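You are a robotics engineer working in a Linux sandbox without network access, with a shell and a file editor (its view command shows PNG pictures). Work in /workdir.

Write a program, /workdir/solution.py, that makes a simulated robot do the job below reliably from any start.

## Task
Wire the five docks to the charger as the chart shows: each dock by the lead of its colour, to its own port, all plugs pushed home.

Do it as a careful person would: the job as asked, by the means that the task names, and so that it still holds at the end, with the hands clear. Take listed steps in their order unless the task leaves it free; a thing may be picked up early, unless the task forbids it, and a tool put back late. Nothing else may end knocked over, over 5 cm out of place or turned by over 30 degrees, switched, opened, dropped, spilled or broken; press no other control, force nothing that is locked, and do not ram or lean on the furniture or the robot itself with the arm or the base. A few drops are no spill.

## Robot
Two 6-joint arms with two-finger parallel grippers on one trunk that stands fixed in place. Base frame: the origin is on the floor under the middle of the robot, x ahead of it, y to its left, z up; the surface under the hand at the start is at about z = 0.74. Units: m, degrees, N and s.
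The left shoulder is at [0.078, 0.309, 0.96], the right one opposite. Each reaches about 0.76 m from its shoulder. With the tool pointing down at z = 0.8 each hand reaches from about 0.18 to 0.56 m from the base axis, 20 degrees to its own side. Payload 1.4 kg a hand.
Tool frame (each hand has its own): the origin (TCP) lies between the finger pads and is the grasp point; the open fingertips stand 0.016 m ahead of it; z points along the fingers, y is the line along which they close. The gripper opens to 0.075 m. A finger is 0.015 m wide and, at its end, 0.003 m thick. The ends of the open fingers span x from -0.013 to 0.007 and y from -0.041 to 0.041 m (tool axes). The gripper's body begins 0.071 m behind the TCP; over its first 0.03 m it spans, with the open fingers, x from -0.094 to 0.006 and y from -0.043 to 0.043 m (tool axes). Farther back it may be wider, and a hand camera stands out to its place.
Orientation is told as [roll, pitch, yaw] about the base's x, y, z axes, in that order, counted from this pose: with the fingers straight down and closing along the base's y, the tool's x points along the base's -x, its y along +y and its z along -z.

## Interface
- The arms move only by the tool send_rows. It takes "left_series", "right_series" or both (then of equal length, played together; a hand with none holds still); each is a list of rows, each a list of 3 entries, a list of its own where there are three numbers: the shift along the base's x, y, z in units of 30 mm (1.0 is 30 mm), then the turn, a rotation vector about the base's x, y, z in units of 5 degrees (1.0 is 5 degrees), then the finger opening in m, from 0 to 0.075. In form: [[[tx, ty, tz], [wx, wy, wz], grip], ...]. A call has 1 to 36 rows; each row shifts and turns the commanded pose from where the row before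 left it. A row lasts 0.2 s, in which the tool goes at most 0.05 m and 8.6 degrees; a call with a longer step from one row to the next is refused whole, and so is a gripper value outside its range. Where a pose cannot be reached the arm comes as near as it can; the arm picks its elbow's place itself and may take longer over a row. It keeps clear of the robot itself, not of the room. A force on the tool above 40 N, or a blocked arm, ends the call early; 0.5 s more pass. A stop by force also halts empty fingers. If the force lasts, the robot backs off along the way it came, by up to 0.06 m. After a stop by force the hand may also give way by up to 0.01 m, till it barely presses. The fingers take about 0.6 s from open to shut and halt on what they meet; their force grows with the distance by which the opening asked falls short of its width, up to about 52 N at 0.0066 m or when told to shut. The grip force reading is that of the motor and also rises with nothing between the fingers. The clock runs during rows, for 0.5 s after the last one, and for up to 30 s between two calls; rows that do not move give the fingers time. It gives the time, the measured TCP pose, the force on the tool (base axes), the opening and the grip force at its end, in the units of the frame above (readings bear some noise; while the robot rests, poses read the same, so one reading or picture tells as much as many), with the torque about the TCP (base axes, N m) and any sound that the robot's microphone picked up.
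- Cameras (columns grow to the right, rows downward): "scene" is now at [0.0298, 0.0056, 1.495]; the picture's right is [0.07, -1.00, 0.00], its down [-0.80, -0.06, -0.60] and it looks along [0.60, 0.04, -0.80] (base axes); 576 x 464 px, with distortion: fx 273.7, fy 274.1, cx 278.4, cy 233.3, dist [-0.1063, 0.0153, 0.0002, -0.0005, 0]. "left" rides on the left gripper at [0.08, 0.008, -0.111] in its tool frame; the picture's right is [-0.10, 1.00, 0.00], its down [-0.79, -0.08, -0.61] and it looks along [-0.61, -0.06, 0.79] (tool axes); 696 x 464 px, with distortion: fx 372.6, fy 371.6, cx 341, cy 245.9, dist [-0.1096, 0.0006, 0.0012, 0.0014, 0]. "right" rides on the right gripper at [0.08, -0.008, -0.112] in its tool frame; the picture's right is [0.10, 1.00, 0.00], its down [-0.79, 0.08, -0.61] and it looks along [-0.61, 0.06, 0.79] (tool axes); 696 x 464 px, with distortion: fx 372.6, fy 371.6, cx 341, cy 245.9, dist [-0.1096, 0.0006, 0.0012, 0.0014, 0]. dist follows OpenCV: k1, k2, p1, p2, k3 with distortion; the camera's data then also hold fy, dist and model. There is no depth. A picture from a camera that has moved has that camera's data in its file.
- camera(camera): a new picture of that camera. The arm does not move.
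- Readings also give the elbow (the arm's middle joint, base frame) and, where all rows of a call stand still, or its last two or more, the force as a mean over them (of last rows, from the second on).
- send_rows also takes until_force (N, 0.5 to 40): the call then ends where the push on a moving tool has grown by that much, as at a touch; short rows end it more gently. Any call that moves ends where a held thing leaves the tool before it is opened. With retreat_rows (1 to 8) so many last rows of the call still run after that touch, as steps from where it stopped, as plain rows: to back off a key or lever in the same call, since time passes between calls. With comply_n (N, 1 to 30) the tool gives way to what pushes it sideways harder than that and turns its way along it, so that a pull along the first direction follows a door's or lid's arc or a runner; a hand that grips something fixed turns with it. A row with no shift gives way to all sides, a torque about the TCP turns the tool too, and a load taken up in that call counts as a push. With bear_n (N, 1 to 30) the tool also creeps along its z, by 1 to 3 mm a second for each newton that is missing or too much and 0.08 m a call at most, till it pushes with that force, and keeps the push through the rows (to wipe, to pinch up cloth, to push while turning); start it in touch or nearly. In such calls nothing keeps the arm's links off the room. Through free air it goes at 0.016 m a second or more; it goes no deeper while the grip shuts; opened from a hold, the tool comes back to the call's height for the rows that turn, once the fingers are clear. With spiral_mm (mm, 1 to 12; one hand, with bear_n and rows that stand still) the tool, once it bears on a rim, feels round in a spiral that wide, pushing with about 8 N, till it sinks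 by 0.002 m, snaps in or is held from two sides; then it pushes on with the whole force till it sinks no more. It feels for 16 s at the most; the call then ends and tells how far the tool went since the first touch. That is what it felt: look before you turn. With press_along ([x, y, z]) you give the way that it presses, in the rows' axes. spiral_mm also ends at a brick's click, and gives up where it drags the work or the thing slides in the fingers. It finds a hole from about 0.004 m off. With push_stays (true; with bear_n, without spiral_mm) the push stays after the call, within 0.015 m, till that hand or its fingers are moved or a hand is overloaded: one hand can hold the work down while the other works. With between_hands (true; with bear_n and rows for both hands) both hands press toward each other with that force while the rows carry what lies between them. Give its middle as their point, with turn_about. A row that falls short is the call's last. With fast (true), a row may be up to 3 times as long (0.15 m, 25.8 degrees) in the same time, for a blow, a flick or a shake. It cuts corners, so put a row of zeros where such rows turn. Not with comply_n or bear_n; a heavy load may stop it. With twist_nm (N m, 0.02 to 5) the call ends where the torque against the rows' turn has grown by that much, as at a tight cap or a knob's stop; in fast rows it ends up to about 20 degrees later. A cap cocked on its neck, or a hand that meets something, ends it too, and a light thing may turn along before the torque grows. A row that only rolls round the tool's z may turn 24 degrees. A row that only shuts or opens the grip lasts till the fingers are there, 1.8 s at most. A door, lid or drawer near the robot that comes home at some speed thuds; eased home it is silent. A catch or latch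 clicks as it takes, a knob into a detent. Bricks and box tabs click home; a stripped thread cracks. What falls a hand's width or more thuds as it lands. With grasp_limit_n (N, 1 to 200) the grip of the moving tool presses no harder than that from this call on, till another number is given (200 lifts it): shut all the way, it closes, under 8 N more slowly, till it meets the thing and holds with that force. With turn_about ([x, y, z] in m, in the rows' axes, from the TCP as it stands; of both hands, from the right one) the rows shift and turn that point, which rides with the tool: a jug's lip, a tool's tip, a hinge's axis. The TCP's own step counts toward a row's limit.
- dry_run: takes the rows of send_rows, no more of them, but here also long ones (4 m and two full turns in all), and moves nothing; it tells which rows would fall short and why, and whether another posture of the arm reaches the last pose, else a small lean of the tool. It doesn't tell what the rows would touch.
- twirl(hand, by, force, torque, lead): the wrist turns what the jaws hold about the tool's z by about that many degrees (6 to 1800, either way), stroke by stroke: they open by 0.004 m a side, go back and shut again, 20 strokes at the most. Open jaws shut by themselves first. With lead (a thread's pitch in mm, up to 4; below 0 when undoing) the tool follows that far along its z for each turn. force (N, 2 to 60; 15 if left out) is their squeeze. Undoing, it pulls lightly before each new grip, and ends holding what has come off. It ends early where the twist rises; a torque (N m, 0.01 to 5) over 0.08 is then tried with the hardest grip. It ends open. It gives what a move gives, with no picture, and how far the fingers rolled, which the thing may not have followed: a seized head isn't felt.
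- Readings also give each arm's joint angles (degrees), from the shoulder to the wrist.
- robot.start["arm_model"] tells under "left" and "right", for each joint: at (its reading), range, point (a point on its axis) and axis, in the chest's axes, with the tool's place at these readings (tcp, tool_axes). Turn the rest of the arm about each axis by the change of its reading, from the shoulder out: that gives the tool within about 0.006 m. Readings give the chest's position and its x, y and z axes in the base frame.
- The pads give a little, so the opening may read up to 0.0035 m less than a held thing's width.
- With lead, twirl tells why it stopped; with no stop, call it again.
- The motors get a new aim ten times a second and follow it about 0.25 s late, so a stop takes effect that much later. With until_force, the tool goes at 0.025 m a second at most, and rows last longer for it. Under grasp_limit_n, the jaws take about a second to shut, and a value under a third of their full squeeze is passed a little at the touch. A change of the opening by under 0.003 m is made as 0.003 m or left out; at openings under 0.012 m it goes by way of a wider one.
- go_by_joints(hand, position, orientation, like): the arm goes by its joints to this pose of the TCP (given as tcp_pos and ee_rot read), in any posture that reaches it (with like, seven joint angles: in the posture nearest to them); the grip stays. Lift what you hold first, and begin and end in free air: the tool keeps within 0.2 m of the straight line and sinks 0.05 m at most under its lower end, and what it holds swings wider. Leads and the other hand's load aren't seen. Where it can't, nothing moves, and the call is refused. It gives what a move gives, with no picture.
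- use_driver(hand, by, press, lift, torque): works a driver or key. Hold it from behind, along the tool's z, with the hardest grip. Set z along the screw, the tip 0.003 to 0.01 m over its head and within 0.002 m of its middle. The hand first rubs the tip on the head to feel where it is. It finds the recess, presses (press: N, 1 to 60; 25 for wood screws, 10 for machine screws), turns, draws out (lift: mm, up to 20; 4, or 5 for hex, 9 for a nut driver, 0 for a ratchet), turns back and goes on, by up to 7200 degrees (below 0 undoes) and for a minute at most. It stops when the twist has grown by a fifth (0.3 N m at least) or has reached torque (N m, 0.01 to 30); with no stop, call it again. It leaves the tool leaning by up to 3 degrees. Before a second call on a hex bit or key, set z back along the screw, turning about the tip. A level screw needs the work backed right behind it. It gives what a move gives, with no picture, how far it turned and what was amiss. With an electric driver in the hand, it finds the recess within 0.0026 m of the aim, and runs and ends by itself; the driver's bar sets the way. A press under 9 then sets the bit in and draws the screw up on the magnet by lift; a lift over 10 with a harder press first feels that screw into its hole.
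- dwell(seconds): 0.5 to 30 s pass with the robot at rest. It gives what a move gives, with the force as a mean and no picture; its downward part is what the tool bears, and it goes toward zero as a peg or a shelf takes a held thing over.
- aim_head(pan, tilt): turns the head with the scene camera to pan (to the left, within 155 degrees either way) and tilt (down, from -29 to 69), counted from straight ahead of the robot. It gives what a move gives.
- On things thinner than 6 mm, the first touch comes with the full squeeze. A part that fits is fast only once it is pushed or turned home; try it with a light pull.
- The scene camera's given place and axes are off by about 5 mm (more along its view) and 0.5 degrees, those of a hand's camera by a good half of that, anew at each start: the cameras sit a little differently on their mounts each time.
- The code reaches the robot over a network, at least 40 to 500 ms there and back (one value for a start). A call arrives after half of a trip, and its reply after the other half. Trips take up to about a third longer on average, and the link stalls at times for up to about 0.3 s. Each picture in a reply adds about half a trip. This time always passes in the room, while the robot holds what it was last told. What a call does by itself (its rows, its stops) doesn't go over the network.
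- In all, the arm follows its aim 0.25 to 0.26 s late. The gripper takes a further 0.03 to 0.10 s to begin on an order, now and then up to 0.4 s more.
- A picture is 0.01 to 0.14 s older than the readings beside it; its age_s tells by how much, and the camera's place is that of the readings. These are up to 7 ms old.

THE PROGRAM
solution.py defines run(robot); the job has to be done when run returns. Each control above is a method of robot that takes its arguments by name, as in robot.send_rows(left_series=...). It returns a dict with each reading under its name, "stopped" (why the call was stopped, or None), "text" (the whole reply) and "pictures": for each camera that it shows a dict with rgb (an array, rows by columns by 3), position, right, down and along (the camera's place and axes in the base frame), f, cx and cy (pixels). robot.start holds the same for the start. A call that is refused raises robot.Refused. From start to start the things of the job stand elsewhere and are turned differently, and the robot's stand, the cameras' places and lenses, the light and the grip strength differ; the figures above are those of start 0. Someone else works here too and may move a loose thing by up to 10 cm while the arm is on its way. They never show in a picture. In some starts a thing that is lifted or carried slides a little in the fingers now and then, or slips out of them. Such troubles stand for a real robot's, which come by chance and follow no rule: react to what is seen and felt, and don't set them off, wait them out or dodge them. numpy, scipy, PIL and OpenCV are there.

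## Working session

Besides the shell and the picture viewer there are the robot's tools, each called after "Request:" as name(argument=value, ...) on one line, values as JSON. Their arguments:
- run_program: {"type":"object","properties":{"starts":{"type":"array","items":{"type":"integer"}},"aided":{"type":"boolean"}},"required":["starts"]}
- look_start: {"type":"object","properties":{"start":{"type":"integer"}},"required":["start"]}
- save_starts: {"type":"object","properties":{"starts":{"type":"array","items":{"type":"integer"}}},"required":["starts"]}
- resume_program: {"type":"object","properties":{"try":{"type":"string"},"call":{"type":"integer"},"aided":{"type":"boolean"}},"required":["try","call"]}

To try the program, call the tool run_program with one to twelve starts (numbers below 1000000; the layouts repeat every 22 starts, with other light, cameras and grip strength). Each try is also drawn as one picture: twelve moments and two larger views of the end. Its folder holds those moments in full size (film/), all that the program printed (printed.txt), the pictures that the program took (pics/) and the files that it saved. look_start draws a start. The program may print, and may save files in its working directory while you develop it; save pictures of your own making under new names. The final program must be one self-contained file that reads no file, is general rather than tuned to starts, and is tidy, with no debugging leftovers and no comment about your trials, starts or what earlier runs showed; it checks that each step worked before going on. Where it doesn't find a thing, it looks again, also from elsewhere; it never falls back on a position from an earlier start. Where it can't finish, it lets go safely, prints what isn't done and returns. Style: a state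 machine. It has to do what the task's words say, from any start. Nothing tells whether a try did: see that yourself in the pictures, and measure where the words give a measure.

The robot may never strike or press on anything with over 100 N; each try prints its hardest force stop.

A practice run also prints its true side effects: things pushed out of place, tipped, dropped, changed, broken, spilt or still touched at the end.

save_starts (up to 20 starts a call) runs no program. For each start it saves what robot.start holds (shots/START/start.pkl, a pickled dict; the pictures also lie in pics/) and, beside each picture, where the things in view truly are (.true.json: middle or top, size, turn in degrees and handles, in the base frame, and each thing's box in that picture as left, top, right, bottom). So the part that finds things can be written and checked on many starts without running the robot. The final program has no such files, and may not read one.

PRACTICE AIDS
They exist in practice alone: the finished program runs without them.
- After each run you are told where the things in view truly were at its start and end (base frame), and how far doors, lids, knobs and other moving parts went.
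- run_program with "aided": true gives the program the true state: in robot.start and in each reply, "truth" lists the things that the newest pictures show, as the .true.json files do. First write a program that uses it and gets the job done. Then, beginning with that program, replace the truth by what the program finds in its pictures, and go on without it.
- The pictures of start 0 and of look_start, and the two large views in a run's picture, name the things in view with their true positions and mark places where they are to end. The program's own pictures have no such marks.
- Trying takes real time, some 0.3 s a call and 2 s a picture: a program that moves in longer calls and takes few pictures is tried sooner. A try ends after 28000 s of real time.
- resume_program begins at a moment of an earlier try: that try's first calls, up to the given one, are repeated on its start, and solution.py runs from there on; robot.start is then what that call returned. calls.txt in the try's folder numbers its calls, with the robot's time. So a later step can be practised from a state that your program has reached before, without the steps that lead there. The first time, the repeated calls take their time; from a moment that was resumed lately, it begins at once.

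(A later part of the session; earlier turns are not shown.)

```bash
cd /workdir && wc -l src/*.py dev/*.py && cat build.sh && cat src/p1_core.py
```

```text
   156 src/p1_core.py
   251 src/p2_arm.py
   187 src/p3_head.py
   194 src/p4_hand.py
   283 src/p5_plug.py
   187 src/p6_plan.py
   673 src/p7_job.py
    12 dev/a1.py
    12 dev/a10.py
    19 dev/a11.py
    22 dev/a12.py
    30 dev/a13.py
    24 dev/a2.py
    16 dev/a3.py
    17 dev/a4.py
    11 dev/a5.py
    21 dev/a6.py
    14 dev/a7.py
    14 dev/a8.py
     8 dev/a9.py
    38 dev/base.py
    24 dev/brief.py
    20 dev/cal0.py
    18 dev/cheat.py
    45 dev/data.py
    26 dev/dbg.py
    25 dev/e1.py
    21 dev/e2.py
    23 dev/e3.py
    17 dev/e4.py
    11 dev/e5.py
     4 dev/ed.py
    24 dev/geo.py
   104 dev/hooks.py
    46 dev/kin.py
    22 dev/mkres.py
    12 dev/plot.py
    30 dev/resume.py
    51 dev/sfm.py
    32 dev/sfm2.py
    34 dev/sfm3.py
    51 dev/sfm4.py
    27 dev/sfm5.py
    11 dev/sfm6.py
    27 dev/sfm7.py
    14 dev/sheet.py
    15 dev/x1.py
    17 dev/x2.py
    11 dev/x3.py
    36 dev/x4.py
    17 dev/x5.py
    12 dev/x6.py
    23 dev/x7.py
    12 dev/x8.py
   102 dev/x_base.py
    21 dev/y1.py
    34 dev/y2.py
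    57 dev/y3.py
    45 dev/y4.py
    53 dev/y5.py
    30 dev/z1.py
    26 dev/z2.py
  3419 total
#!/bin/bash
cd /workdir
if [ "$1" = final ]; then cat src/p*.py > solution.py; else cat src/p*.py dev/dbg.py dev/hooks.py $1 > solution.py; fi
python3 -m py_compile solution.py
import itertools

import cv2
import numpy as np
from scipy import ndimage
from scipy.optimize import least_squares, lsq_linear
from scipy.spatial.transform import Rotation

# ----------------------------------------------------------------------------
# Geometry. Lengths in metres, angles in radians, z up, x into the sockets.
# ----------------------------------------------------------------------------

DEG = np.pi / 180
EX, EY, EZ = np.eye(3)
TABLE = 0.74
SIDES = ("left", "right")


class Setback(Exception):
    """A step did not work; the state machine decides what to try next."""


def turn(axis, angle):
    """Rotation matrices about the x, y or z axis (0, 1, 2)."""
    angle = np.asarray(angle, float)
    i, j = (axis + 1) % 3, (axis + 2) % 3
    m = np.zeros(angle.shape + (3, 3))
    m[..., axis, axis] = 1
    m[..., i, i] = m[..., j, j] = np.cos(angle)
    m[..., j, i] = np.sin(angle)
    m[..., i, j] = -m[..., j, i]
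    return m


def tool_axes(yaw, pitch, roll=0.0):
    """Tool axes with the fingers pitched forward from straight down."""
    return turn(2, yaw) @ turn(0, roll) @ turn(1, np.pi - np.asarray(pitch))


def spin(vector):
    return Rotation.from_rotvec(vector).as_matrix()


def spin_between(new, old):
    return Rotation.from_matrix(new @ np.swapaxes(old, -1, -2)).as_rotvec()


def apply(axes, vector):
    return (axes @ np.asarray(vector, float)[..., None])[..., 0]


def wrap(angle):
    return (angle + np.pi) % (2 * np.pi) - np.pi


def length(vector):
    return np.linalg.norm(vector, axis=-1)


def bearing(vector):
    return np.arctan2(vector[..., 1], vector[..., 0])


class Linkage:
    """Kinematics of one arm: a base turn, three parallel joints and a wrist."""

    def __init__(self, model, chest):
        used = [0, 1, 3, 4, 5, 6]
        points = np.array(model["point"])[used] + chest
        tcp = np.array(model["tcp"]) + chest
        self.start = tcp, Rotation.from_matrix(np.transpose(model["tool_axes"])).as_matrix()
        fingers = self.start[1][:, 2]
        wrist = points[5] + fingers * ((points[4] - points[5]) @ fingers)
        self.base = np.r_[points[0, :2], points[1, 2]]
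        chain = np.vstack([points[1:4], wrist]) - self.base
        self.shoulder = length(chain[0])
        self.links = length(np.diff(chain, axis=0))
        self.tool = (tcp - wrist) @ self.start[1]
        self.limits = np.tile([-np.pi, np.pi], (6, 1))
        q = self.inverse(*self.start)[0]
        sense = np.sign((self.forward(q)[3] * np.array(model["axis"])[used]).sum(1))
        room = (np.array(model["range"]) - np.array(model["at"])[:, None])[used] * DEG
        self.limits = np.sort(q[:, None] + sense[:, None] * room, 1)

    def forward(self, q):
        """TCP, tool axes, and the joints' points and axes."""
        slopes = np.cumsum(q[..., 1:4], -1)
        yaw = turn(2, q[..., 0])
        out, across = yaw[..., 0], yaw[..., 1]
        points = [self.base + 0 * out, self.base + self.shoulder * out]
        for k, link in enumerate(self.links):
            slope = slopes[..., k, None]
            points.append(points[-1] + link * (np.sin(slope) * out + np.cos(slope) * EZ))
        wrist = yaw @ turn(1, slopes[..., 2])
        axes = wrist @ turn(0, q[..., 4] - np.pi / 2) @ turn(2, q[..., 5])
        hinges = [EZ + 0 * out, across, across, across, wrist[..., 0], axes[..., 2]]
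        return (points[-1] + axes @ self.tool, axes,
                np.stack(points + points[-1:], -2), np.stack(hinges, -2))

    def inverse(self, tcp, axes):
        """Joint angles and their margin to the limits (below zero: out of reach)."""
        wrist = tcp - axes @ self.tool - self.base
        q1 = bearing(wrist)
        m = turn(2, -q1) @ axes
        slope = np.arctan2(m[..., 0, 2], m[..., 2, 2]) % (2 * np.pi)
        upper, fore, hand = self.links
        r = length(wrist[..., :2]) - self.shoulder - hand * np.sin(slope)
        z = wrist[..., 2] - hand * np.cos(slope)
        cosine = (r * r + z * z - upper ** 2 - fore ** 2) / (2 * upper * fore)
        q3 = np.arccos(np.clip(cosine, -1, 1))
        q2 = np.arctan2(r, z) - np.arctan2(fore * np.sin(q3), upper + fore * np.cos(q3))
        q5 = np.pi / 2 - np.arcsin(np.clip(m[..., 1, 2], -1, 1))
        q6 = np.arctan2(m[..., 1, 0], m[..., 1, 1])
        q = np.stack(np.broadcast_arrays(q1, q2, q3, slope - q2 - q3, q5, q6), -1)
        margin = np.minimum(q - self.limits[:, 0], self.limits[:, 1] - q).min(-1)
        return q, np.minimum(margin, q3 - 15 * DEG)

    def weight_torque(self, q):
        """Rough torque of the arm's own weight at each joint."""
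        _, axes, points, hinges = self.forward(q)
        centres = np.concatenate([(points[..., 1:4, :] + points[..., 2:5, :]) / 2,
                                  points[..., 5:, :] + axes[..., None, :, 2] * 0.035,
                                  points[..., 5:, :] + axes[..., None, :, 2] * 0.095], -2)
        weights = -9.81 * np.array([1.5, 1.0, 0.45, 0.4, 0.7]) * np.triu(np.ones((6, 5)), -1)
        levers = weights @ centres - weights.sum(1)[:, None] * points
        return (np.cross(levers, EZ) * hinges).sum(-1)


class Friction:
    """Learns how far each soft joint trails its command, by direction and load."""

    PRIOR = DEG * np.array([[0, 0, .35, 0], [.3, -.05, .3, .105], [-.1, 0, .25, .11],
                            [.3, -.5, .45, .35], [0, -.7, .6, .35], [0, 0, .55, 0]])
    DOUBT = DEG * np.array([[.08, 0, .08, 0], [.3, .04, .15, .02], [.3, .05, .15, .02],
                            [.5, .5, .15, .15], [.15, .5, .12, .15], [.1, 0, .12, 0]])

    def __init__(self):
        self.terms = self.PRIOR.copy()
        self.doubt = np.array([np.diag(d ** 2) for d in self.DOUBT])

    @staticmethod
    def features(load, way):
        return np.stack(np.broadcast_arrays(1.0, load, way, way * abs(load)), -1)

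    def lag(self, load, way):
        return (self.features(load, way) * self.terms).sum(-1)

    def learn(self, load, way, lag, travel):
        drift = (0.03 * DEG) ** 2 * (1 + min(travel / (3 * DEG), 12))
        for j in np.nonzero(way)[0]:
            f = self.features(load[j], way[j])
            self.doubt[j] += np.diag([drift, 0, drift / 3, 0])
            spread = self.doubt[j] @ f
            gain = spread / (f @ spread + (0.1 * DEG) ** 2)
            self.terms[j] += gain * np.clip(lag[j] - f @ self.terms[j], -0.8 * DEG, 0.8 * DEG)
            self.doubt[j] -= np.outer(gain, spread)
```

```bash
cd /workdir && cat src/p2*.py
```

```text
class View:
    """One picture with its lens and the place it was taken from."""

    def __init__(self, picture):
        self.rgb = np.asarray(picture["rgb"])
        self.lens = np.array([[picture["f"], 0, picture["cx"]],
                              [0, picture.get("fy", picture["f"]), picture["cy"]], [0, 0, 1.0]])
        self.dist = np.array(picture.get("dist", np.zeros(5)), float)
        axes = np.transpose([picture["right"], picture["down"], picture["along"]])
        self.told = np.array(picture["position"], float), Rotation.from_matrix(axes).as_matrix()
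        self.origin, self.axes = self.told

    def pixels(self, local):
        """Pixels of points in camera axes; points well out of view land far outside."""
        depth = np.maximum(local[..., 2], 1e-4)
        x, y = local[..., 0] / depth, local[..., 1] / depth
        r = np.minimum(x * x + y * y, 2.5)
        k1, k2, p1, p2, k3 = self.dist
        gain = 1 + r * (k1 + r * (k2 + r * k3))
        x0, y0 = np.clip(x, -2, 2), np.clip(y, -2, 2)
        bent = np.stack([x * gain + 2 * p1 * x0 * y0 + p2 * (r + 2 * x0 * x0),
                         y * gain + 2 * p2 * x0 * y0 + p1 * (r + 2 * y0 * y0)], -1)
        return bent * np.diag(self.lens)[:2] + self.lens[:2, 2]

    def project(self, points):
        return self.pixels((points - self.origin) @ self.axes)

    def sees(self, points, border=0):
        uv = self.project(points)
        return ((uv >= border) & (uv <= np.array(self.rgb.shape[1::-1]) - 1 - border)).all(-1)

    def rays(self, uv):
        uv = np.asarray(uv, float)
        flat = cv2.undistortPointsIter(uv.reshape(-1, 1, 2), self.lens, self.dist, None, None,
                                       (cv2.TERM_CRITERIA_COUNT, 25, 0)).reshape(uv.shape)
        return np.concatenate([flat, np.ones(uv.shape[:-1] + (1,))], -1) @ self.axes.T

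    def on_plane(self, uv, axis, value):
        rays = self.rays(uv)
        return self.origin + rays * ((value - self.origin[axis]) / rays[..., axis])[..., None]

    def sample(self, image, points, smooth=cv2.INTER_LINEAR):
        """The image at a grid of points in space; zero where they are out of view."""
        uv = np.clip(self.project(points), -1e4, 1e4).astype(np.float32)
        return cv2.remap(image, uv[..., 0], uv[..., 1], smooth)


# ----------------------------------------------------------------------------
# One arm: where its hand truly is, and how to move it in spite of soft joints.
# ----------------------------------------------------------------------------

OPEN = 0.075
OFFSET, SHIFT, MOUNT_TURN, MOUNT_SHIFT, PLAY, SAG = (
    slice(0, 6), slice(6, 9), slice(9, 12), slice(12, 15), slice(15, 21), slice(21, 27))
MODEL_PRIOR = np.r_[np.zeros(15), DEG * np.array([.22, .06, .03, 0, .1, 0]),
                    0, .0015, .002, .006, .002, 0]
MODEL_DOUBT = np.r_[DEG * np.array([1, 1.5, 1.5, 4, 4, 4]), [.03] * 3, [.5 * DEG] * 3, [.003] * 3,
                    DEG * np.array([.08, .05, .04, .04, .08, .04]),
                    1e-5, .0007, .001, .002, .002, 1e-5]
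SOFTNESS = np.array([.0135, .014, .015, .107, .105, .1])    # radians per newton metre
PLAY_WIDTH = 0.2 * DEG


class Arm:
    def __init__(self, robot, side):
        self.robot, self.side = robot, side
        chest = np.array([0, 0, round(robot.start["chest position"][2], 3)])
        self.linkage = Linkage(robot.start["arm_model"][side], chest)
        self.friction = Friction()
        self.model = MODEL_PRIOR.copy()
        tcp, axes = self.linkage.start
        origin, camera = View(robot.start["pictures"][side]).told
        self.mount = (origin - tcp) @ axes, axes.T @ camera
        self.q = self.command = self.linkage.inverse(tcp, axes)[0]
        self.slack = np.zeros(6)
        self.grip = OPEN
        self.reply = robot.start
        self.heard = []
        self.adrift = False

    # -- the calibrated model

    def true_pose(self, q, slack, model=None, load=None):
        model = self.model if model is None else model
        load = self.linkage.weight_torque(q) if load is None else load
        tcp, axes, _, _ = self.linkage.forward(
            q + model[OFFSET] - model[PLAY] * slack + model[SAG] * load)
        return tcp + model[SHIFT], axes

    def camera_in_tool(self, model=None):
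        model = self.model if model is None else model
        return self.mount[0] + model[MOUNT_SHIFT], spin(model[MOUNT_TURN]) @ self.mount[1]

    def camera_pose(self, tcp, axes, model=None):
        origin, camera = self.camera_in_tool(model)
        return tcp + axes @ origin, axes @ camera

    def joints_for(self, tcp, axes):
        """Motor angles (play left aside) for a true pose, and their margin."""
        q, margin = self.linkage.inverse(tcp - self.model[SHIFT], axes)
        motors = q - self.model[OFFSET] - self.model[SAG] * self.linkage.weight_torque(q)
        limits = self.linkage.limits
        return motors, np.minimum(margin, np.minimum(motors - limits[:, 0], limits[:, 1] - motors).min(-1))

    @property
    def pose(self):
        return self.true_pose(self.q, self.slack)

    @property
    def width(self):
        return self.reply[self.side + "_width"]

    def look(self):
        view = View(self.robot.camera(camera=self.side)["pictures"][self.side])
        axes = view.told[1] @ self.mount[1].T
        self.note(self.linkage.inverse(view.told[0] - axes @ self.mount[0], axes)[0])
        view.arm, view.q, view.slack, view.width = self, self.q, self.slack, self.width
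        return self.place(view)

    def place(self, view):
        view.tool = self.true_pose(view.q, view.slack)
        view.origin, view.axes = self.camera_pose(*view.tool)
        return view

    # -- moving

    def note(self, q):
        self.slack = np.clip(self.slack + (q - self.q) / PLAY_WIDTH, -1, 1)
        self.q = q

    def read(self, reply):
        self.reply = reply
        axes = Rotation.from_euler("xyz", reply[self.side + "_ee_rot"], degrees=True).as_matrix()
        self.note(self.linkage.inverse(np.array(reply[self.side + "_tcp_pos"]), axes @ turn(1, np.pi))[0])

    def send(self, commands, hold):
        """Plays joint commands as rows; returns why the robot stopped, or None."""
        commands = np.vstack([self.command, commands])
        tcp, axes, _, _ = self.linkage.forward(commands)
        rows = []
        for k in range(1, len(commands)):
            shift, twist = tcp[k] - tcp[k - 1], spin_between(axes[k], axes[k - 1]) / DEG
            n = int(max(length(shift) / 0.049, length(twist) / 8.5)) + 1
            rows += [[(shift / 0.03 / n).tolist(), (twist / 5 / n).tolist(), self.grip]] * n
        rows += [[[0, 0, 0], [0, 0, 0], self.grip]] * hold
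        self.command = commands[-1]
        for part in np.array_split(np.arange(len(rows)), (len(rows) + 35) // 36):
            reply = self.robot.send_rows(**{self.side + "_series": [rows[k] for k in part]})
            self.adrift |= bool(reply["stopped"]) or "out of reach" in reply["text"]
            if reply.get("heard"):
                self.heard.append(str(reply["heard"]))
            if reply["stopped"]:
                break
        return reply

    def follow(self, tcp, axes, force=None, hold=2, free=True):
        """Follows true poses, one a row, leading each joint by its friction.

        force: one push per row (newtons, base axes) and the point where it acts.
        """
        links, margin = self.joints_for(tcp, axes)
        if margin.min() < 0.5 * DEG:
            raise Setback("a pose is out of reach")
        loads = self.linkage.weight_torque(links)
        play = self.model[PLAY]
        start = self.q
        target, link = self.q.copy(), self.q - play * self.slack
        middle = self.friction.lag(loads[0], 0)
        lead = np.clip((self.command - self.q - middle) / (self.friction.lag(loads[0], 1) - middle), -.6, .6)
        way, turned, commands = np.zeros(6), self.q.copy(), []
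        for wanted, load in zip(links, loads):
            moves = abs(wanted - link) > np.where(np.sign(wanted - link) == way, 0, 0.08 * DEG)
            new_way = np.where(moves, np.sign(wanted - link), way)
            turned = np.where(new_way != way, target, turned)
            link = np.where(moves, wanted, link)
            target = np.where(moves, wanted + play * new_way, target)
            way = new_way
            commands.append(target + self.friction.lag(load, np.where(way != 0, way, lead * 0.5)))
        commands = np.array(commands)
        if force is not None:
            pushes, point = force
            _, _, points, hinges = self.linkage.forward(links)
            levers = np.cross(hinges, point - self.model[SHIFT] - points)
            commands += apply(levers, pushes) * SOFTNESS
        reply = self.send(commands, hold)
        self.note(turned)
        self.read(reply)
        if reply["stopped"]:
            self.command = self.q.copy()
        elif free and force is None and hold >= 2 and not self.adrift:
            settled = (self.q - turned) * way > 0.7 * DEG
            self.friction.learn(loads[-1], way * settled, self.command - self.q, length(self.q - start))
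        return reply["stopped"]

    def settle(self):
        """In free air after a stop: makes the robot's command known again."""
        if self.adrift:
            reply, q = self.reply, self.q
            self.read(self.robot.go_by_joints(
                hand=self.side, position=list(reply[self.side + "_tcp_pos"]),
                orientation=list(reply[self.side + "_ee_rot"]), like=list(reply[self.side + "_joint angles"])))
            self.command, self.adrift = q, False

    @staticmethod
    def sweep(poses, step, twist, ease=True):
        """Rows through a list of poses, slowing down at the end."""
        legs = [(a, b[0] - a[0], spin_between(b[1], a[1])) for a, b in zip(poses, poses[1:])]
        spans = np.array([max(length(d) / step, length(w) / twist, 1e-6) for _, d, w in legs])
        total = spans.sum()
        tail = [gap for gap in (0.85, 0.3, 0.08) if gap < total * 0.8] if ease else []
        run = total - (tail[0] if tail else 0)
        marks = np.r_[np.linspace(0, run, int(np.ceil(run)) + 1)[1:], total - np.array(tail[1:] + [0] * bool(tail))]
        tcp, axes = [], []
        for mark in marks:
            k = min(np.searchsorted(np.cumsum(spans), mark - 1e-9), len(legs) - 1)
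            (p, a), d, w = legs[k]
            part = (mark - spans[:k].sum()) / spans[k]
            tcp.append(p + d * part)
            axes.append(spin(w * part) @ a)
        return np.array(tcp), np.array(axes)

    def move(self, *poses, step=0.03, twist=6.5 * DEG, hold=2, free=True):
        self.travel(*self.sweep([self.pose, *poses], step, twist), hold=hold, free=free)

    def travel(self, tcp, axes, **options):
        stop = self.follow(tcp, axes, **options)
        if stop:
            raise Setback(f"the {self.side} arm stopped: {stop}")

    def rise(self, height):
        """Lifts the hand from wherever it is, as straight as the joints' limits allow."""
        q, commands = self.q, []
        for _ in range(4):
            tcp, _, points, hinges = self.linkage.forward(q)
            rates = np.hstack([np.cross(hinges, tcp - points), 0.05 * hinges]).T
            room = (self.linkage.limits - q[:, None]) * 0.5 + [0.2 * DEG, -0.2 * DEG]
            q = q + lsq_linear(rates, np.r_[EZ * height / 4, 0, 0, 0], room.clip(-8 * DEG, 8 * DEG).T).x
            commands.append(q + self.friction.lag(self.linkage.weight_torque(q), np.sign(q - self.q)))
        reply = self.send(np.array(commands), 2)
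        self.read(reply)
        if reply["stopped"]:
            self.command = self.q.copy()

    def set_grip(self, opening, rows=3):
        self.grip = float(np.clip(opening, 0, OPEN))
        reply = self.send(np.empty((0, 6)), rows)
        self.read(reply)
        if reply["stopped"]:
            self.command = self.q.copy()
```

```bash
cd /workdir && cat src/p3*.py src/p4*.py
```

```text
# ----------------------------------------------------------------------------
# The things of the job, and what the head camera tells about them.
# ----------------------------------------------------------------------------

COUNT = 5
SOCKET_HEIGHT = TABLE + 0.034
DOCK = np.array([0.09, 0.074, 0.056])           # depth, width, height
CHARGER = np.array([0.09, 0.195, 0.06])
PORT_PITCH = 0.036
CHART_LEAN = 28 * DEG
TINT_AXES = np.array([[0.707, -0.707, 0], [0.408, 0.408, -0.816]], np.float32)
HEADER_TINT = np.array([-0.35, -0.17])
PALETTE = {"red": (130, 36, 30), "pink": (120, 70, 88), "yellow": (158, 130, 25),
           "green": (40, 105, 52), "blue": (28, 55, 112)}

CELL = 0.002
MAP = np.stack(np.meshgrid(np.arange(0.16, 0.8, CELL), np.arange(-0.75, 0.75, CELL), [0.0],
                           indexing="ij"), -1)[:, :, 0]


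def blur(image, sigma):
    return cv2.GaussianBlur(image.astype(np.float32), (0, 0), sigma)


def disc(radius):
    return cv2.getStructuringElement(cv2.MORPH_ELLIPSE, (2 * radius + 1,) * 2)


def tint(rgb):
    """Colour without its brightness, as a point in the plane; grey is at the origin."""
    return np.log(np.asarray(rgb, np.float32) + 6) @ TINT_AXES.T


def colour_name(hue):
    return max(PALETTE, key=lambda name: hue @ tint(PALETTE[name]) - length(tint(PALETTE[name])) ** 2 / 2)


def along(hue, colour, spread):
    """How much of a colour each tint holds; zero where its hue is another."""
    share = hue @ colour / (colour @ colour)
    return share * (share * length(colour) > length(hue) * np.cos(spread))


def peaks(score, floor, spacing, most):
    """Indices of the highest local maxima, each at least a spacing from the others."""
    score, found = score.copy(), []
    while len(found) < most and score.max() > floor:
        at = np.array(np.unravel_index(score.argmax(), score.shape))
        found.append(at)
        low, high = np.maximum(at - spacing, 0), at + spacing + 1
        score[low[0]:high[0], low[1]:high[1]] = -np.inf
    return found


def table_tint(*views):
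    """The tint and the brightness of the table's top."""
    middle = MAP[60:180:4, 200:550:4] + EZ * TABLE
    colours = np.vstack([view.sample(view.rgb, middle)[view.sees(middle)] for view in views])
    return np.median(tint(colours), 0), np.median(colours.sum(1))


def window_mean(image, xs, ys):
    """Mean of a table map over a window given in metres from each cell."""
    (x0, x1), (y0, y1) = np.round(np.array([xs, ys]) / CELL).astype(int)
    mean = cv2.blur(image.astype(np.float32), (y1 - y0 + 1, x1 - x0 + 1), anchor=(0, 0))
    return ndimage.shift(mean, (-x0, -y0), order=0)


def find_fixtures(view):
    """Middles of the front foot edges of the charger and the docks, and the docks' white."""
    ground, bright = table_tint(view)
    top = view.sample(view.rgb, MAP + EZ * TABLE)
    hue, light = tint(blur(top, 1)) - ground, top.sum(-1) / bright
    plain = (length(hue) < 0.09) & (light > 0.4)
    dark = (light < 0.45) & (length(hue) < 0.45) & (light > 0)
    white = (hue[..., 1] > 0.08) & (length(hue - [0.08, 0.2]) < 0.2) & (light > 0.45)

    half = CHARGER[1] / 2
    score = (window_mean(dark, (0.002, 0.03), (-half, half))
             + window_mean(dark, (0.05, 0.08), (-half, half))
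             - window_mean(dark, (-0.03, -0.002), (-half, half))
             - window_mean(dark, (0.002, 0.03), (half, half + 0.02)) / 2
             - window_mean(dark, (0.002, 0.03), (-half - 0.02, -half)) / 2)
    score[window_mean(plain, (-0.1, -0.02), (-half, half)) < 0.4] = 0
    found = peaks(score, 1.0, 1, 1)
    if not found:
        raise Setback("no charger in view")
    charger = MAP[tuple(found[0])] + EZ * TABLE

    half = DOCK[1] / 2
    score = (window_mean(white, (0.002, 0.02), (-half, half))
             + window_mean(white, (-0.018, -0.004), (-0.008, 0.008)) / 2
             - window_mean(white, (-0.02, -0.002), (0.016, half)) / 2
             - window_mean(white, (-0.02, -0.002), (-half, -0.016)) / 2
             - window_mean(white, (-0.06, -0.03), (-half, half)))
    score[window_mean(plain, (-0.1, -0.03), (-half, half)) < 0.4] = 0
    score[MAP[..., 0] > charger[0] + CHARGER[0] / 2] = 0
    found = peaks(score, 1.05, np.array([40, 35]), COUNT)
    if len(found) < COUNT:
        raise Setback(f"only {len(found)} docks in view")
    docks = np.array(sorted((MAP[tuple(at)] + EZ * TABLE for at in found), key=lambda p: -p[1]))
    return charger, docks, np.median([tint(top[i + 3:i + 25, j - 12:j + 13]) for i, j in found], (0, 1, 2))


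def blobs(mask, least):
    """Pixel lists (column, row) of the mask's parts, the largest first."""
    count, labels, stats, _ = cv2.connectedComponentsWithStats(mask.astype(np.uint8))
    order = sorted(range(1, count), key=lambda k: -stats[k, cv2.CC_STAT_AREA])
    return [np.argwhere(labels == k)[:, ::-1] for k in order if stats[k, cv2.CC_STAT_AREA] >= least]


def chart_boards(view, white):
    """Head-on pictures of what lies under each bar of the chart header's colour."""
    header = along(tint(blur(view.rgb, 1.0)) - white, HEADER_TINT, 17 * DEG) > 0.3
    header = cv2.morphologyEx(header.astype(np.uint8), cv2.MORPH_CLOSE, disc(4))
    for bar in blobs(cv2.morphologyEx(header, cv2.MORPH_OPEN, disc(2)), 400):
        corners = cv2.boxPoints(cv2.minAreaRect(bar))
        corners = corners[np.argsort(corners[:, 0])]
        left, right = view.on_plane(corners.reshape(2, 2, 2).mean(1), 2, TABLE + 0.25)
        across = right - left
        down = np.cross(across, EZ) * np.sin(CHART_LEAN) - EZ * length(across) * np.cos(CHART_LEAN)
        s, t = np.meshgrid(np.linspace(-0.05, 1.05, 440), np.linspace(0, 1.1, 440))
        yield view.sample(view.rgb, left + s[..., None] * across + t[..., None] * down, cv2.INTER_CUBIC)


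def dark_strokes(grey, radius):
    paper = cv2.morphologyEx(grey, cv2.MORPH_CLOSE, disc(radius))
    return (paper - grey) / (paper + 20)


def light_strokes(grey, radius):
    return cv2.morphologyEx(np.log(grey + 25), cv2.MORPH_TOPHAT, disc(radius))


def chart_rows(board, white):
    """For each row of the chart its swatch's tint and the ink of its name and its number."""
    hue = tint(blur(board, 1.5)) - white
    patches = blobs(cv2.morphologyEx((length(hue) > 0.22).astype(np.uint8), cv2.MORPH_OPEN, disc(6)), 350)
    patches = [p for p in patches if len(p) < 1600]
    columns = [[q for q in patches if abs(q[:, 0].mean() - p[:, 0].mean()) < 10] for p in patches]
    column = sorted(max(columns, key=len, default=[]), key=lambda p: p[:, 1].mean())[:COUNT]
    if len(column) < COUNT:
        return None
    middles = np.array([p[:, 1].mean() for p in column])
    pitch = np.median(np.diff(middles))
    even = np.arange(COUNT) * pitch + np.median(middles - np.arange(COUNT) * pitch)
    if abs(even - middles).max() > pitch / 5:
        return None
    ink = dark_strokes(board.mean(-1).astype(np.float32), 6)
    rows = []
    for patch, middle in zip(column, even):
        def band(share):
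            return ink[int(middle - share * pitch):int(middle + share * pitch) + 1]
        rows.append((np.median(hue[patch[:, 1], patch[:, 0]], 0),
                     band(0.33)[:, 26:patch[:, 0].min() - 8], band(0.42)[:, 345:400]))
    return rows


def glyph(ink, size, trim=(0, 0)):
    """Writing cut to its outline and brought to one size, with unit contrast."""
    spans = []
    for profile in (np.sort(ink, 0)[-4:].mean(0), ink.mean(1) if size[0] > size[1] else ink.max(1)):
        inked = np.nonzero(profile >= 0.6 * profile.min() + 0.4 * profile.max())[0]
        spans.append(np.array([inked[0] - 0.5, inked[-1] + 0.5]))
    xs, ys = spans[0] + np.array(trim) * np.ptp(spans[0]), spans[1]
    grid = np.meshgrid(*(np.linspace(*(s + np.ptp(s) * np.array([-2, 2]) / n), n, dtype=np.float32)
                         for s, n in zip((xs, ys), size)))
    image = blur(cv2.remap(ink, *grid, cv2.INTER_LINEAR), 1.2)
    image -= image.mean(1, keepdims=True) if size[0] > size[1] else image.mean()
    return image.ravel() / (length(image.ravel()) + 1e-9)


def likeness(written, labels, size):
    """How well each piece of writing matches each label, allowing for a loose cut."""
    cuts = list(itertools.product(np.linspace(-2, 2, 5) / size[0], repeat=2))
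    ours = np.array([[glyph(ink, size, cut) for cut in cuts] for ink in written])
    return (ours @ np.array([glyph(ink, size) for ink in labels]).T).max(1)


def best_match(scores):
    """The one-to-one match with the highest score, and its lead over the next best."""
    orders = np.array(list(itertools.permutations(range(len(scores)))))
    totals = scores[np.arange(len(scores)), orders].sum(1)
    second, first = np.argsort(totals)[-2:]
    return orders[first], totals[first] - totals[second]


# ----------------------------------------------------------------------------
# What the hand cameras tell: sockets, the arms' true geometry, and plugs.
# ----------------------------------------------------------------------------

FINE = 0.0004
FINGERTIP = np.array([0.0052, 0, 0.0156])
OPEN_TIPS = FINGERTIP + np.outer([-1, 1], EY) * (OPEN / 2 + 0.0019)


def face_grid(centre, half_width, below, above):
    """Points on an upright face around a centre, in the order of a head-on picture."""
    ys = np.arange(round(half_width / FINE), -round(half_width / FINE) - 1, -1) * FINE
    zs = np.arange(round(above / FINE), -round(below / FINE) - 1, -1) * FINE
    return centre + ys[None, :, None] * EY + zs[:, None, None] * EZ


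def top_of(score, grid):
    """The point of a grid where a score peaks, between its cells, and that score."""
    i, j = np.array(np.unravel_index(score[1:-1, 1:-1].argmax(), np.array(score.shape) - 2)) + 1
    point = grid[i, j].copy()
    for low, high, step in ((score[i - 1, j], score[i + 1, j], grid[i + 1, j] - point),
                            (score[i, j - 1], score[i, j + 1], grid[i, j + 1] - point)):
        point += step * np.clip((high - low) / max(4 * score[i, j] - 2 * (low + high), 1e-9), -1, 1)
    return point, score[i, j]


class Socket:
    """A dock's socket or one of the charger's ports, with the writing above it."""

    def __init__(self, point, in_dock):
        self.first_guess, self.point, self.in_dock = point, point.copy(), in_dock
        self.sightings = []

    def ink(self, view, grid):
        grey = view.sample(view.rgb.mean(-1).astype(np.float32), grid, cv2.INTER_CUBIC).clip(0)
        return (dark_strokes if self.in_dock else light_strokes)(blur(grey, 0.7), 7)

    def find(self, view, reach):
        """The socket's pixel in a view, sought within a reach of where it should be."""
        grid = face_grid(self.point, reach + 0.012, reach + 0.012, reach + 0.012)
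        grid, rim = (grid[::2, ::2], 15) if self.in_dock else (grid, 30)
        if self.in_dock:
            grey = blur(view.sample(view.rgb.max(-1).astype(np.float32), grid), 0.7)
            y, z = np.meshgrid(*[np.arange(-12, 13) * 2 * FINE] * 2)
            ring = (abs(np.hypot(y / 0.0085, z / 0.0062) - 1) < 0.1).astype(np.uint8)
            score = 1 - blur(grey, 2.2) / (cv2.erode(grey, ring) + 1e-3) - 40 / (cv2.erode(grey, ring) + 40) / 2
        else:
            y, z = np.meshgrid(np.arange(-24, 25) * FINE, np.arange(-15, 16) * FINE)
            outline = np.exp(-(np.maximum(abs(y) - 0.0068, abs(z) - 0.0032) / 0.0008) ** 2)
            ink = np.pad(self.ink(view, grid), ((15, 15), (24, 24)))
            score = cv2.matchTemplate(ink, outline.astype(np.float32), cv2.TM_CCOEFF_NORMED)
        inner = np.s_[rim:-rim, rim:-rim]
        point, best = top_of(score[inner], grid[inner])
        if best < (0.25 if self.in_dock else 0.75) or not view.sees(point, 12):
            return None
        if self.in_dock:
            grid = face_grid(point, 0.008, 0.006, 0.006)
            grey = view.sample(view.rgb.max(-1).astype(np.float32), grid)
            weight = (grey.min() * 0.35 + np.median(grey) * 0.65 - grey).clip(0)
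            point = np.average(grid.reshape(-1, 3), 0, weight.ravel() + 1e-9)
        return view.project(point)

    def face_points(self, centre, rim=0.0):
        half = DOCK[1] / 2 - 0.003 if self.in_dock else PORT_PITCH / 2
        return face_grid(centre, half + rim, 0.008 + rim, 0.024 + rim)

    def learn_face(self):
        """Averages the sightings from nearest ahead into a head-on picture of the face."""
        def slant(sighting):
            ray = self.point - sighting[1].origin
            return length(ray) ** 2 / ray[0]
        inks = [self.ink(view, self.face_points(view.on_plane(uv, 0, self.point[0])))
                for _, view, uv in sorted(self.sightings, key=slant)[:3]]
        self.face = np.median(inks, 0)
        self.label = self.face[12:42] if self.in_dock else self.face[2:42, 25:-25]


class Survey:
    """Fits the arms' models, the head's mount and the sockets' places to all sightings."""

    def __init__(self, arms, head, charger, docks):
        self.arms, self.head = arms, head
        self.feet = head.project(np.vstack([docks, charger]))
        lift = EZ * (SOCKET_HEIGHT - TABLE)
        self.docks = [Socket(foot + lift, True) for foot in docks]
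        self.ports = [Socket(charger + lift + EY * PORT_PITCH * (COUNT // 2 - k), False) for k in range(COUNT)]
        self.sockets = self.docks + self.ports
        self.mount, self.tips = np.zeros(6), {}

    def place_head(self, view, mount=None):
        mount = self.mount if mount is None else mount
        view.origin, view.axes = view.told[0] + view.told[1] @ mount[3:], view.told[1] @ spin(mount[:3])
        return view

    def fit(self):
        groups = []
        for arm in self.arms:
            seen = [(k, view, uv) for k, socket in enumerate(self.sockets)
                    for owner, view, uv in socket.sightings if owner is arm]
            if seen:
                index, views, uv = zip(*seen)
                q = np.array([view.q for view in views])
                same = np.array([[a is b for a in views] for b in views], float)
                count = same.sum(1, keepdims=True)
                shared = np.eye(len(q)) - same / count * (1 - 1 / np.sqrt(1 + count * 9))
                groups.append((arm, views[0], list(index), np.array(uv), q, np.array([v.slack for v in views]),
                               arm.linkage.weight_torque(q), arm.linkage.forward(q)[0].mean(0), shared / 0.4))

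        def unpack(x):
            return x[:6] * np.repeat([0.8 * DEG, 0.006], 3), x[6:36].reshape(-1, 3) / 1000, \
                MODEL_PRIOR + x[36:].reshape(len(groups), -1) * MODEL_DOUBT

        def misfit(x):
            mount, points, models = unpack(x)
            feet = points[[*range(COUNT), COUNT + COUNT // 2]] - EZ * (SOCKET_HEIGHT - TABLE)
            errors = [x[:6], x[36:], (points[:, 2] - SOCKET_HEIGHT) / 0.0003,
                      (np.diff(points[COUNT:], axis=0) + EY * PORT_PITCH) / 0.0001,
                      (self.place_head(self.head, mount).project(feet) - self.feet) / 0.8]
            for (arm, lens, index, uv, q, slack, load, told, weight), model in zip(groups, models):
                tcp, axes = arm.true_pose(q, slack, model, load)
                errors.append((tcp.mean(0) - told) / 0.005)
                origin, axes = arm.camera_pose(tcp, axes, model)
                off = weight @ (lens.pixels(apply(np.swapaxes(axes, 1, 2), points[index] - origin)) - uv)
                if arm in self.tips:
                    origin, axes = arm.camera_in_tool(model)
                    off = np.vstack([off, lens.pixels((OPEN_TIPS - origin) @ axes) - self.tips[arm]])
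                errors.append(off / (1 + (off / 4) ** 2) ** 0.25)
            return np.concatenate([e.ravel() for e in errors])

        start = np.r_[np.zeros(6), np.ravel([s.point for s in self.sockets]) * 1000,
                      np.ravel([(group[0].model - MODEL_PRIOR) / MODEL_DOUBT for group in groups])]
        result = least_squares(misfit, start, method="lm", ftol=1e-4, max_nfev=1500)
        self.mount, points, models = unpack(result.x)
        self.place_head(self.head)
        for group, model in zip(groups, models):
            group[0].model = model
        for socket, point in zip(self.sockets, points):
            socket.point = point
            for arm, view, _ in socket.sightings:
                arm.place(view)
        return result.cost

    def find_fingertips(self, arm, views):
        """Notes where the open fingers end: they alone are dark in all the views."""
        grey = np.percentile([view.rgb.mean(-1) for view in views], 85, axis=0)
        tips = []
        for corner in views[0].project(views[0].tool[0] + OPEN_TIPS @ views[0].tool[1].T).astype(int) - 22:
            patch = grey[corner[1]:corner[1] + 45, corner[0]:corner[0] + 45]
            for finger in blobs(patch < np.percentile(patch, [5, 80]).mean(), 100)[:1]:
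                end = finger[:, 1].min()
                if end > 0 and finger[:, 1].max() == 44:
                    tips.append(corner + [finger[finger[:, 1] <= end + 2, 0].mean(), end])
        if len(tips) == 2:
            self.tips[arm] = np.array(tips)

    def sight(self, arm, view, sockets, reach):
        """Notes those of the sockets that the view shows clear of the fingers."""
        found = 0
        for socket in sockets:
            ray = socket.point - view.origin
            face = socket.face_points(socket.point)[::10, ::10]
            if (view.sees(face, 5).all() and length(ray) < min(0.36, 1.7 * ray[0])
                    and not behind_fingers(view, face).any()):
                uv = socket.find(view, reach)
                if uv is not None:
                    socket.sightings.append((arm, view, uv))
                    found += 1
        return found


def face_shift(view, sockets, hidden):
    """How far the faces round some sockets show from where the arm's model has them."""
    rim, total, strength = 0.008, 0, 0
    n = round(rim / FINE)
    for socket in sockets:
        grid = socket.face_points(socket.point, rim)
        clear = (view.sample(hidden, grid) < 0.1) & view.sees(grid, 2) & ~behind_fingers(view, grid, 0.002)
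        clear = cv2.erode(clear.astype(np.uint8), disc(3)).astype(np.float32)
        ink, face = socket.ink(view, grid) * clear, socket.face.astype(np.float32)
        face = face - blur(face, 8)
        total = total + cv2.matchTemplate(ink, face, cv2.TM_CCORR)
        strength = strength + np.array([(ink[n:-n, n:-n] ** 2).sum(), ((face * clear[n:-n, n:-n]) ** 2).sum()])
    return top_of(total / (np.sqrt(strength.prod()) + 1e-6), face_grid(np.zeros(3), rim, rim, rim))


def behind_fingers(view, points, margin=0.004):
    """Whether the hand may hide these points from its own camera."""
    tcp, axes = view.tool
    eye, rays = (view.origin - tcp) @ axes, (points - view.origin) @ axes
    x, y, z = np.moveaxis(eye + rays * (eye[0] / np.maximum(-rays[..., :1], 1e-6)), -1, 0)
    side = abs(y) - view.width / 2
    return (z < -0.06) | ((z < 0.016 + margin) & (side > -margin) & (side < margin + 0.004 + 0.4 * (0.016 - z)))
```

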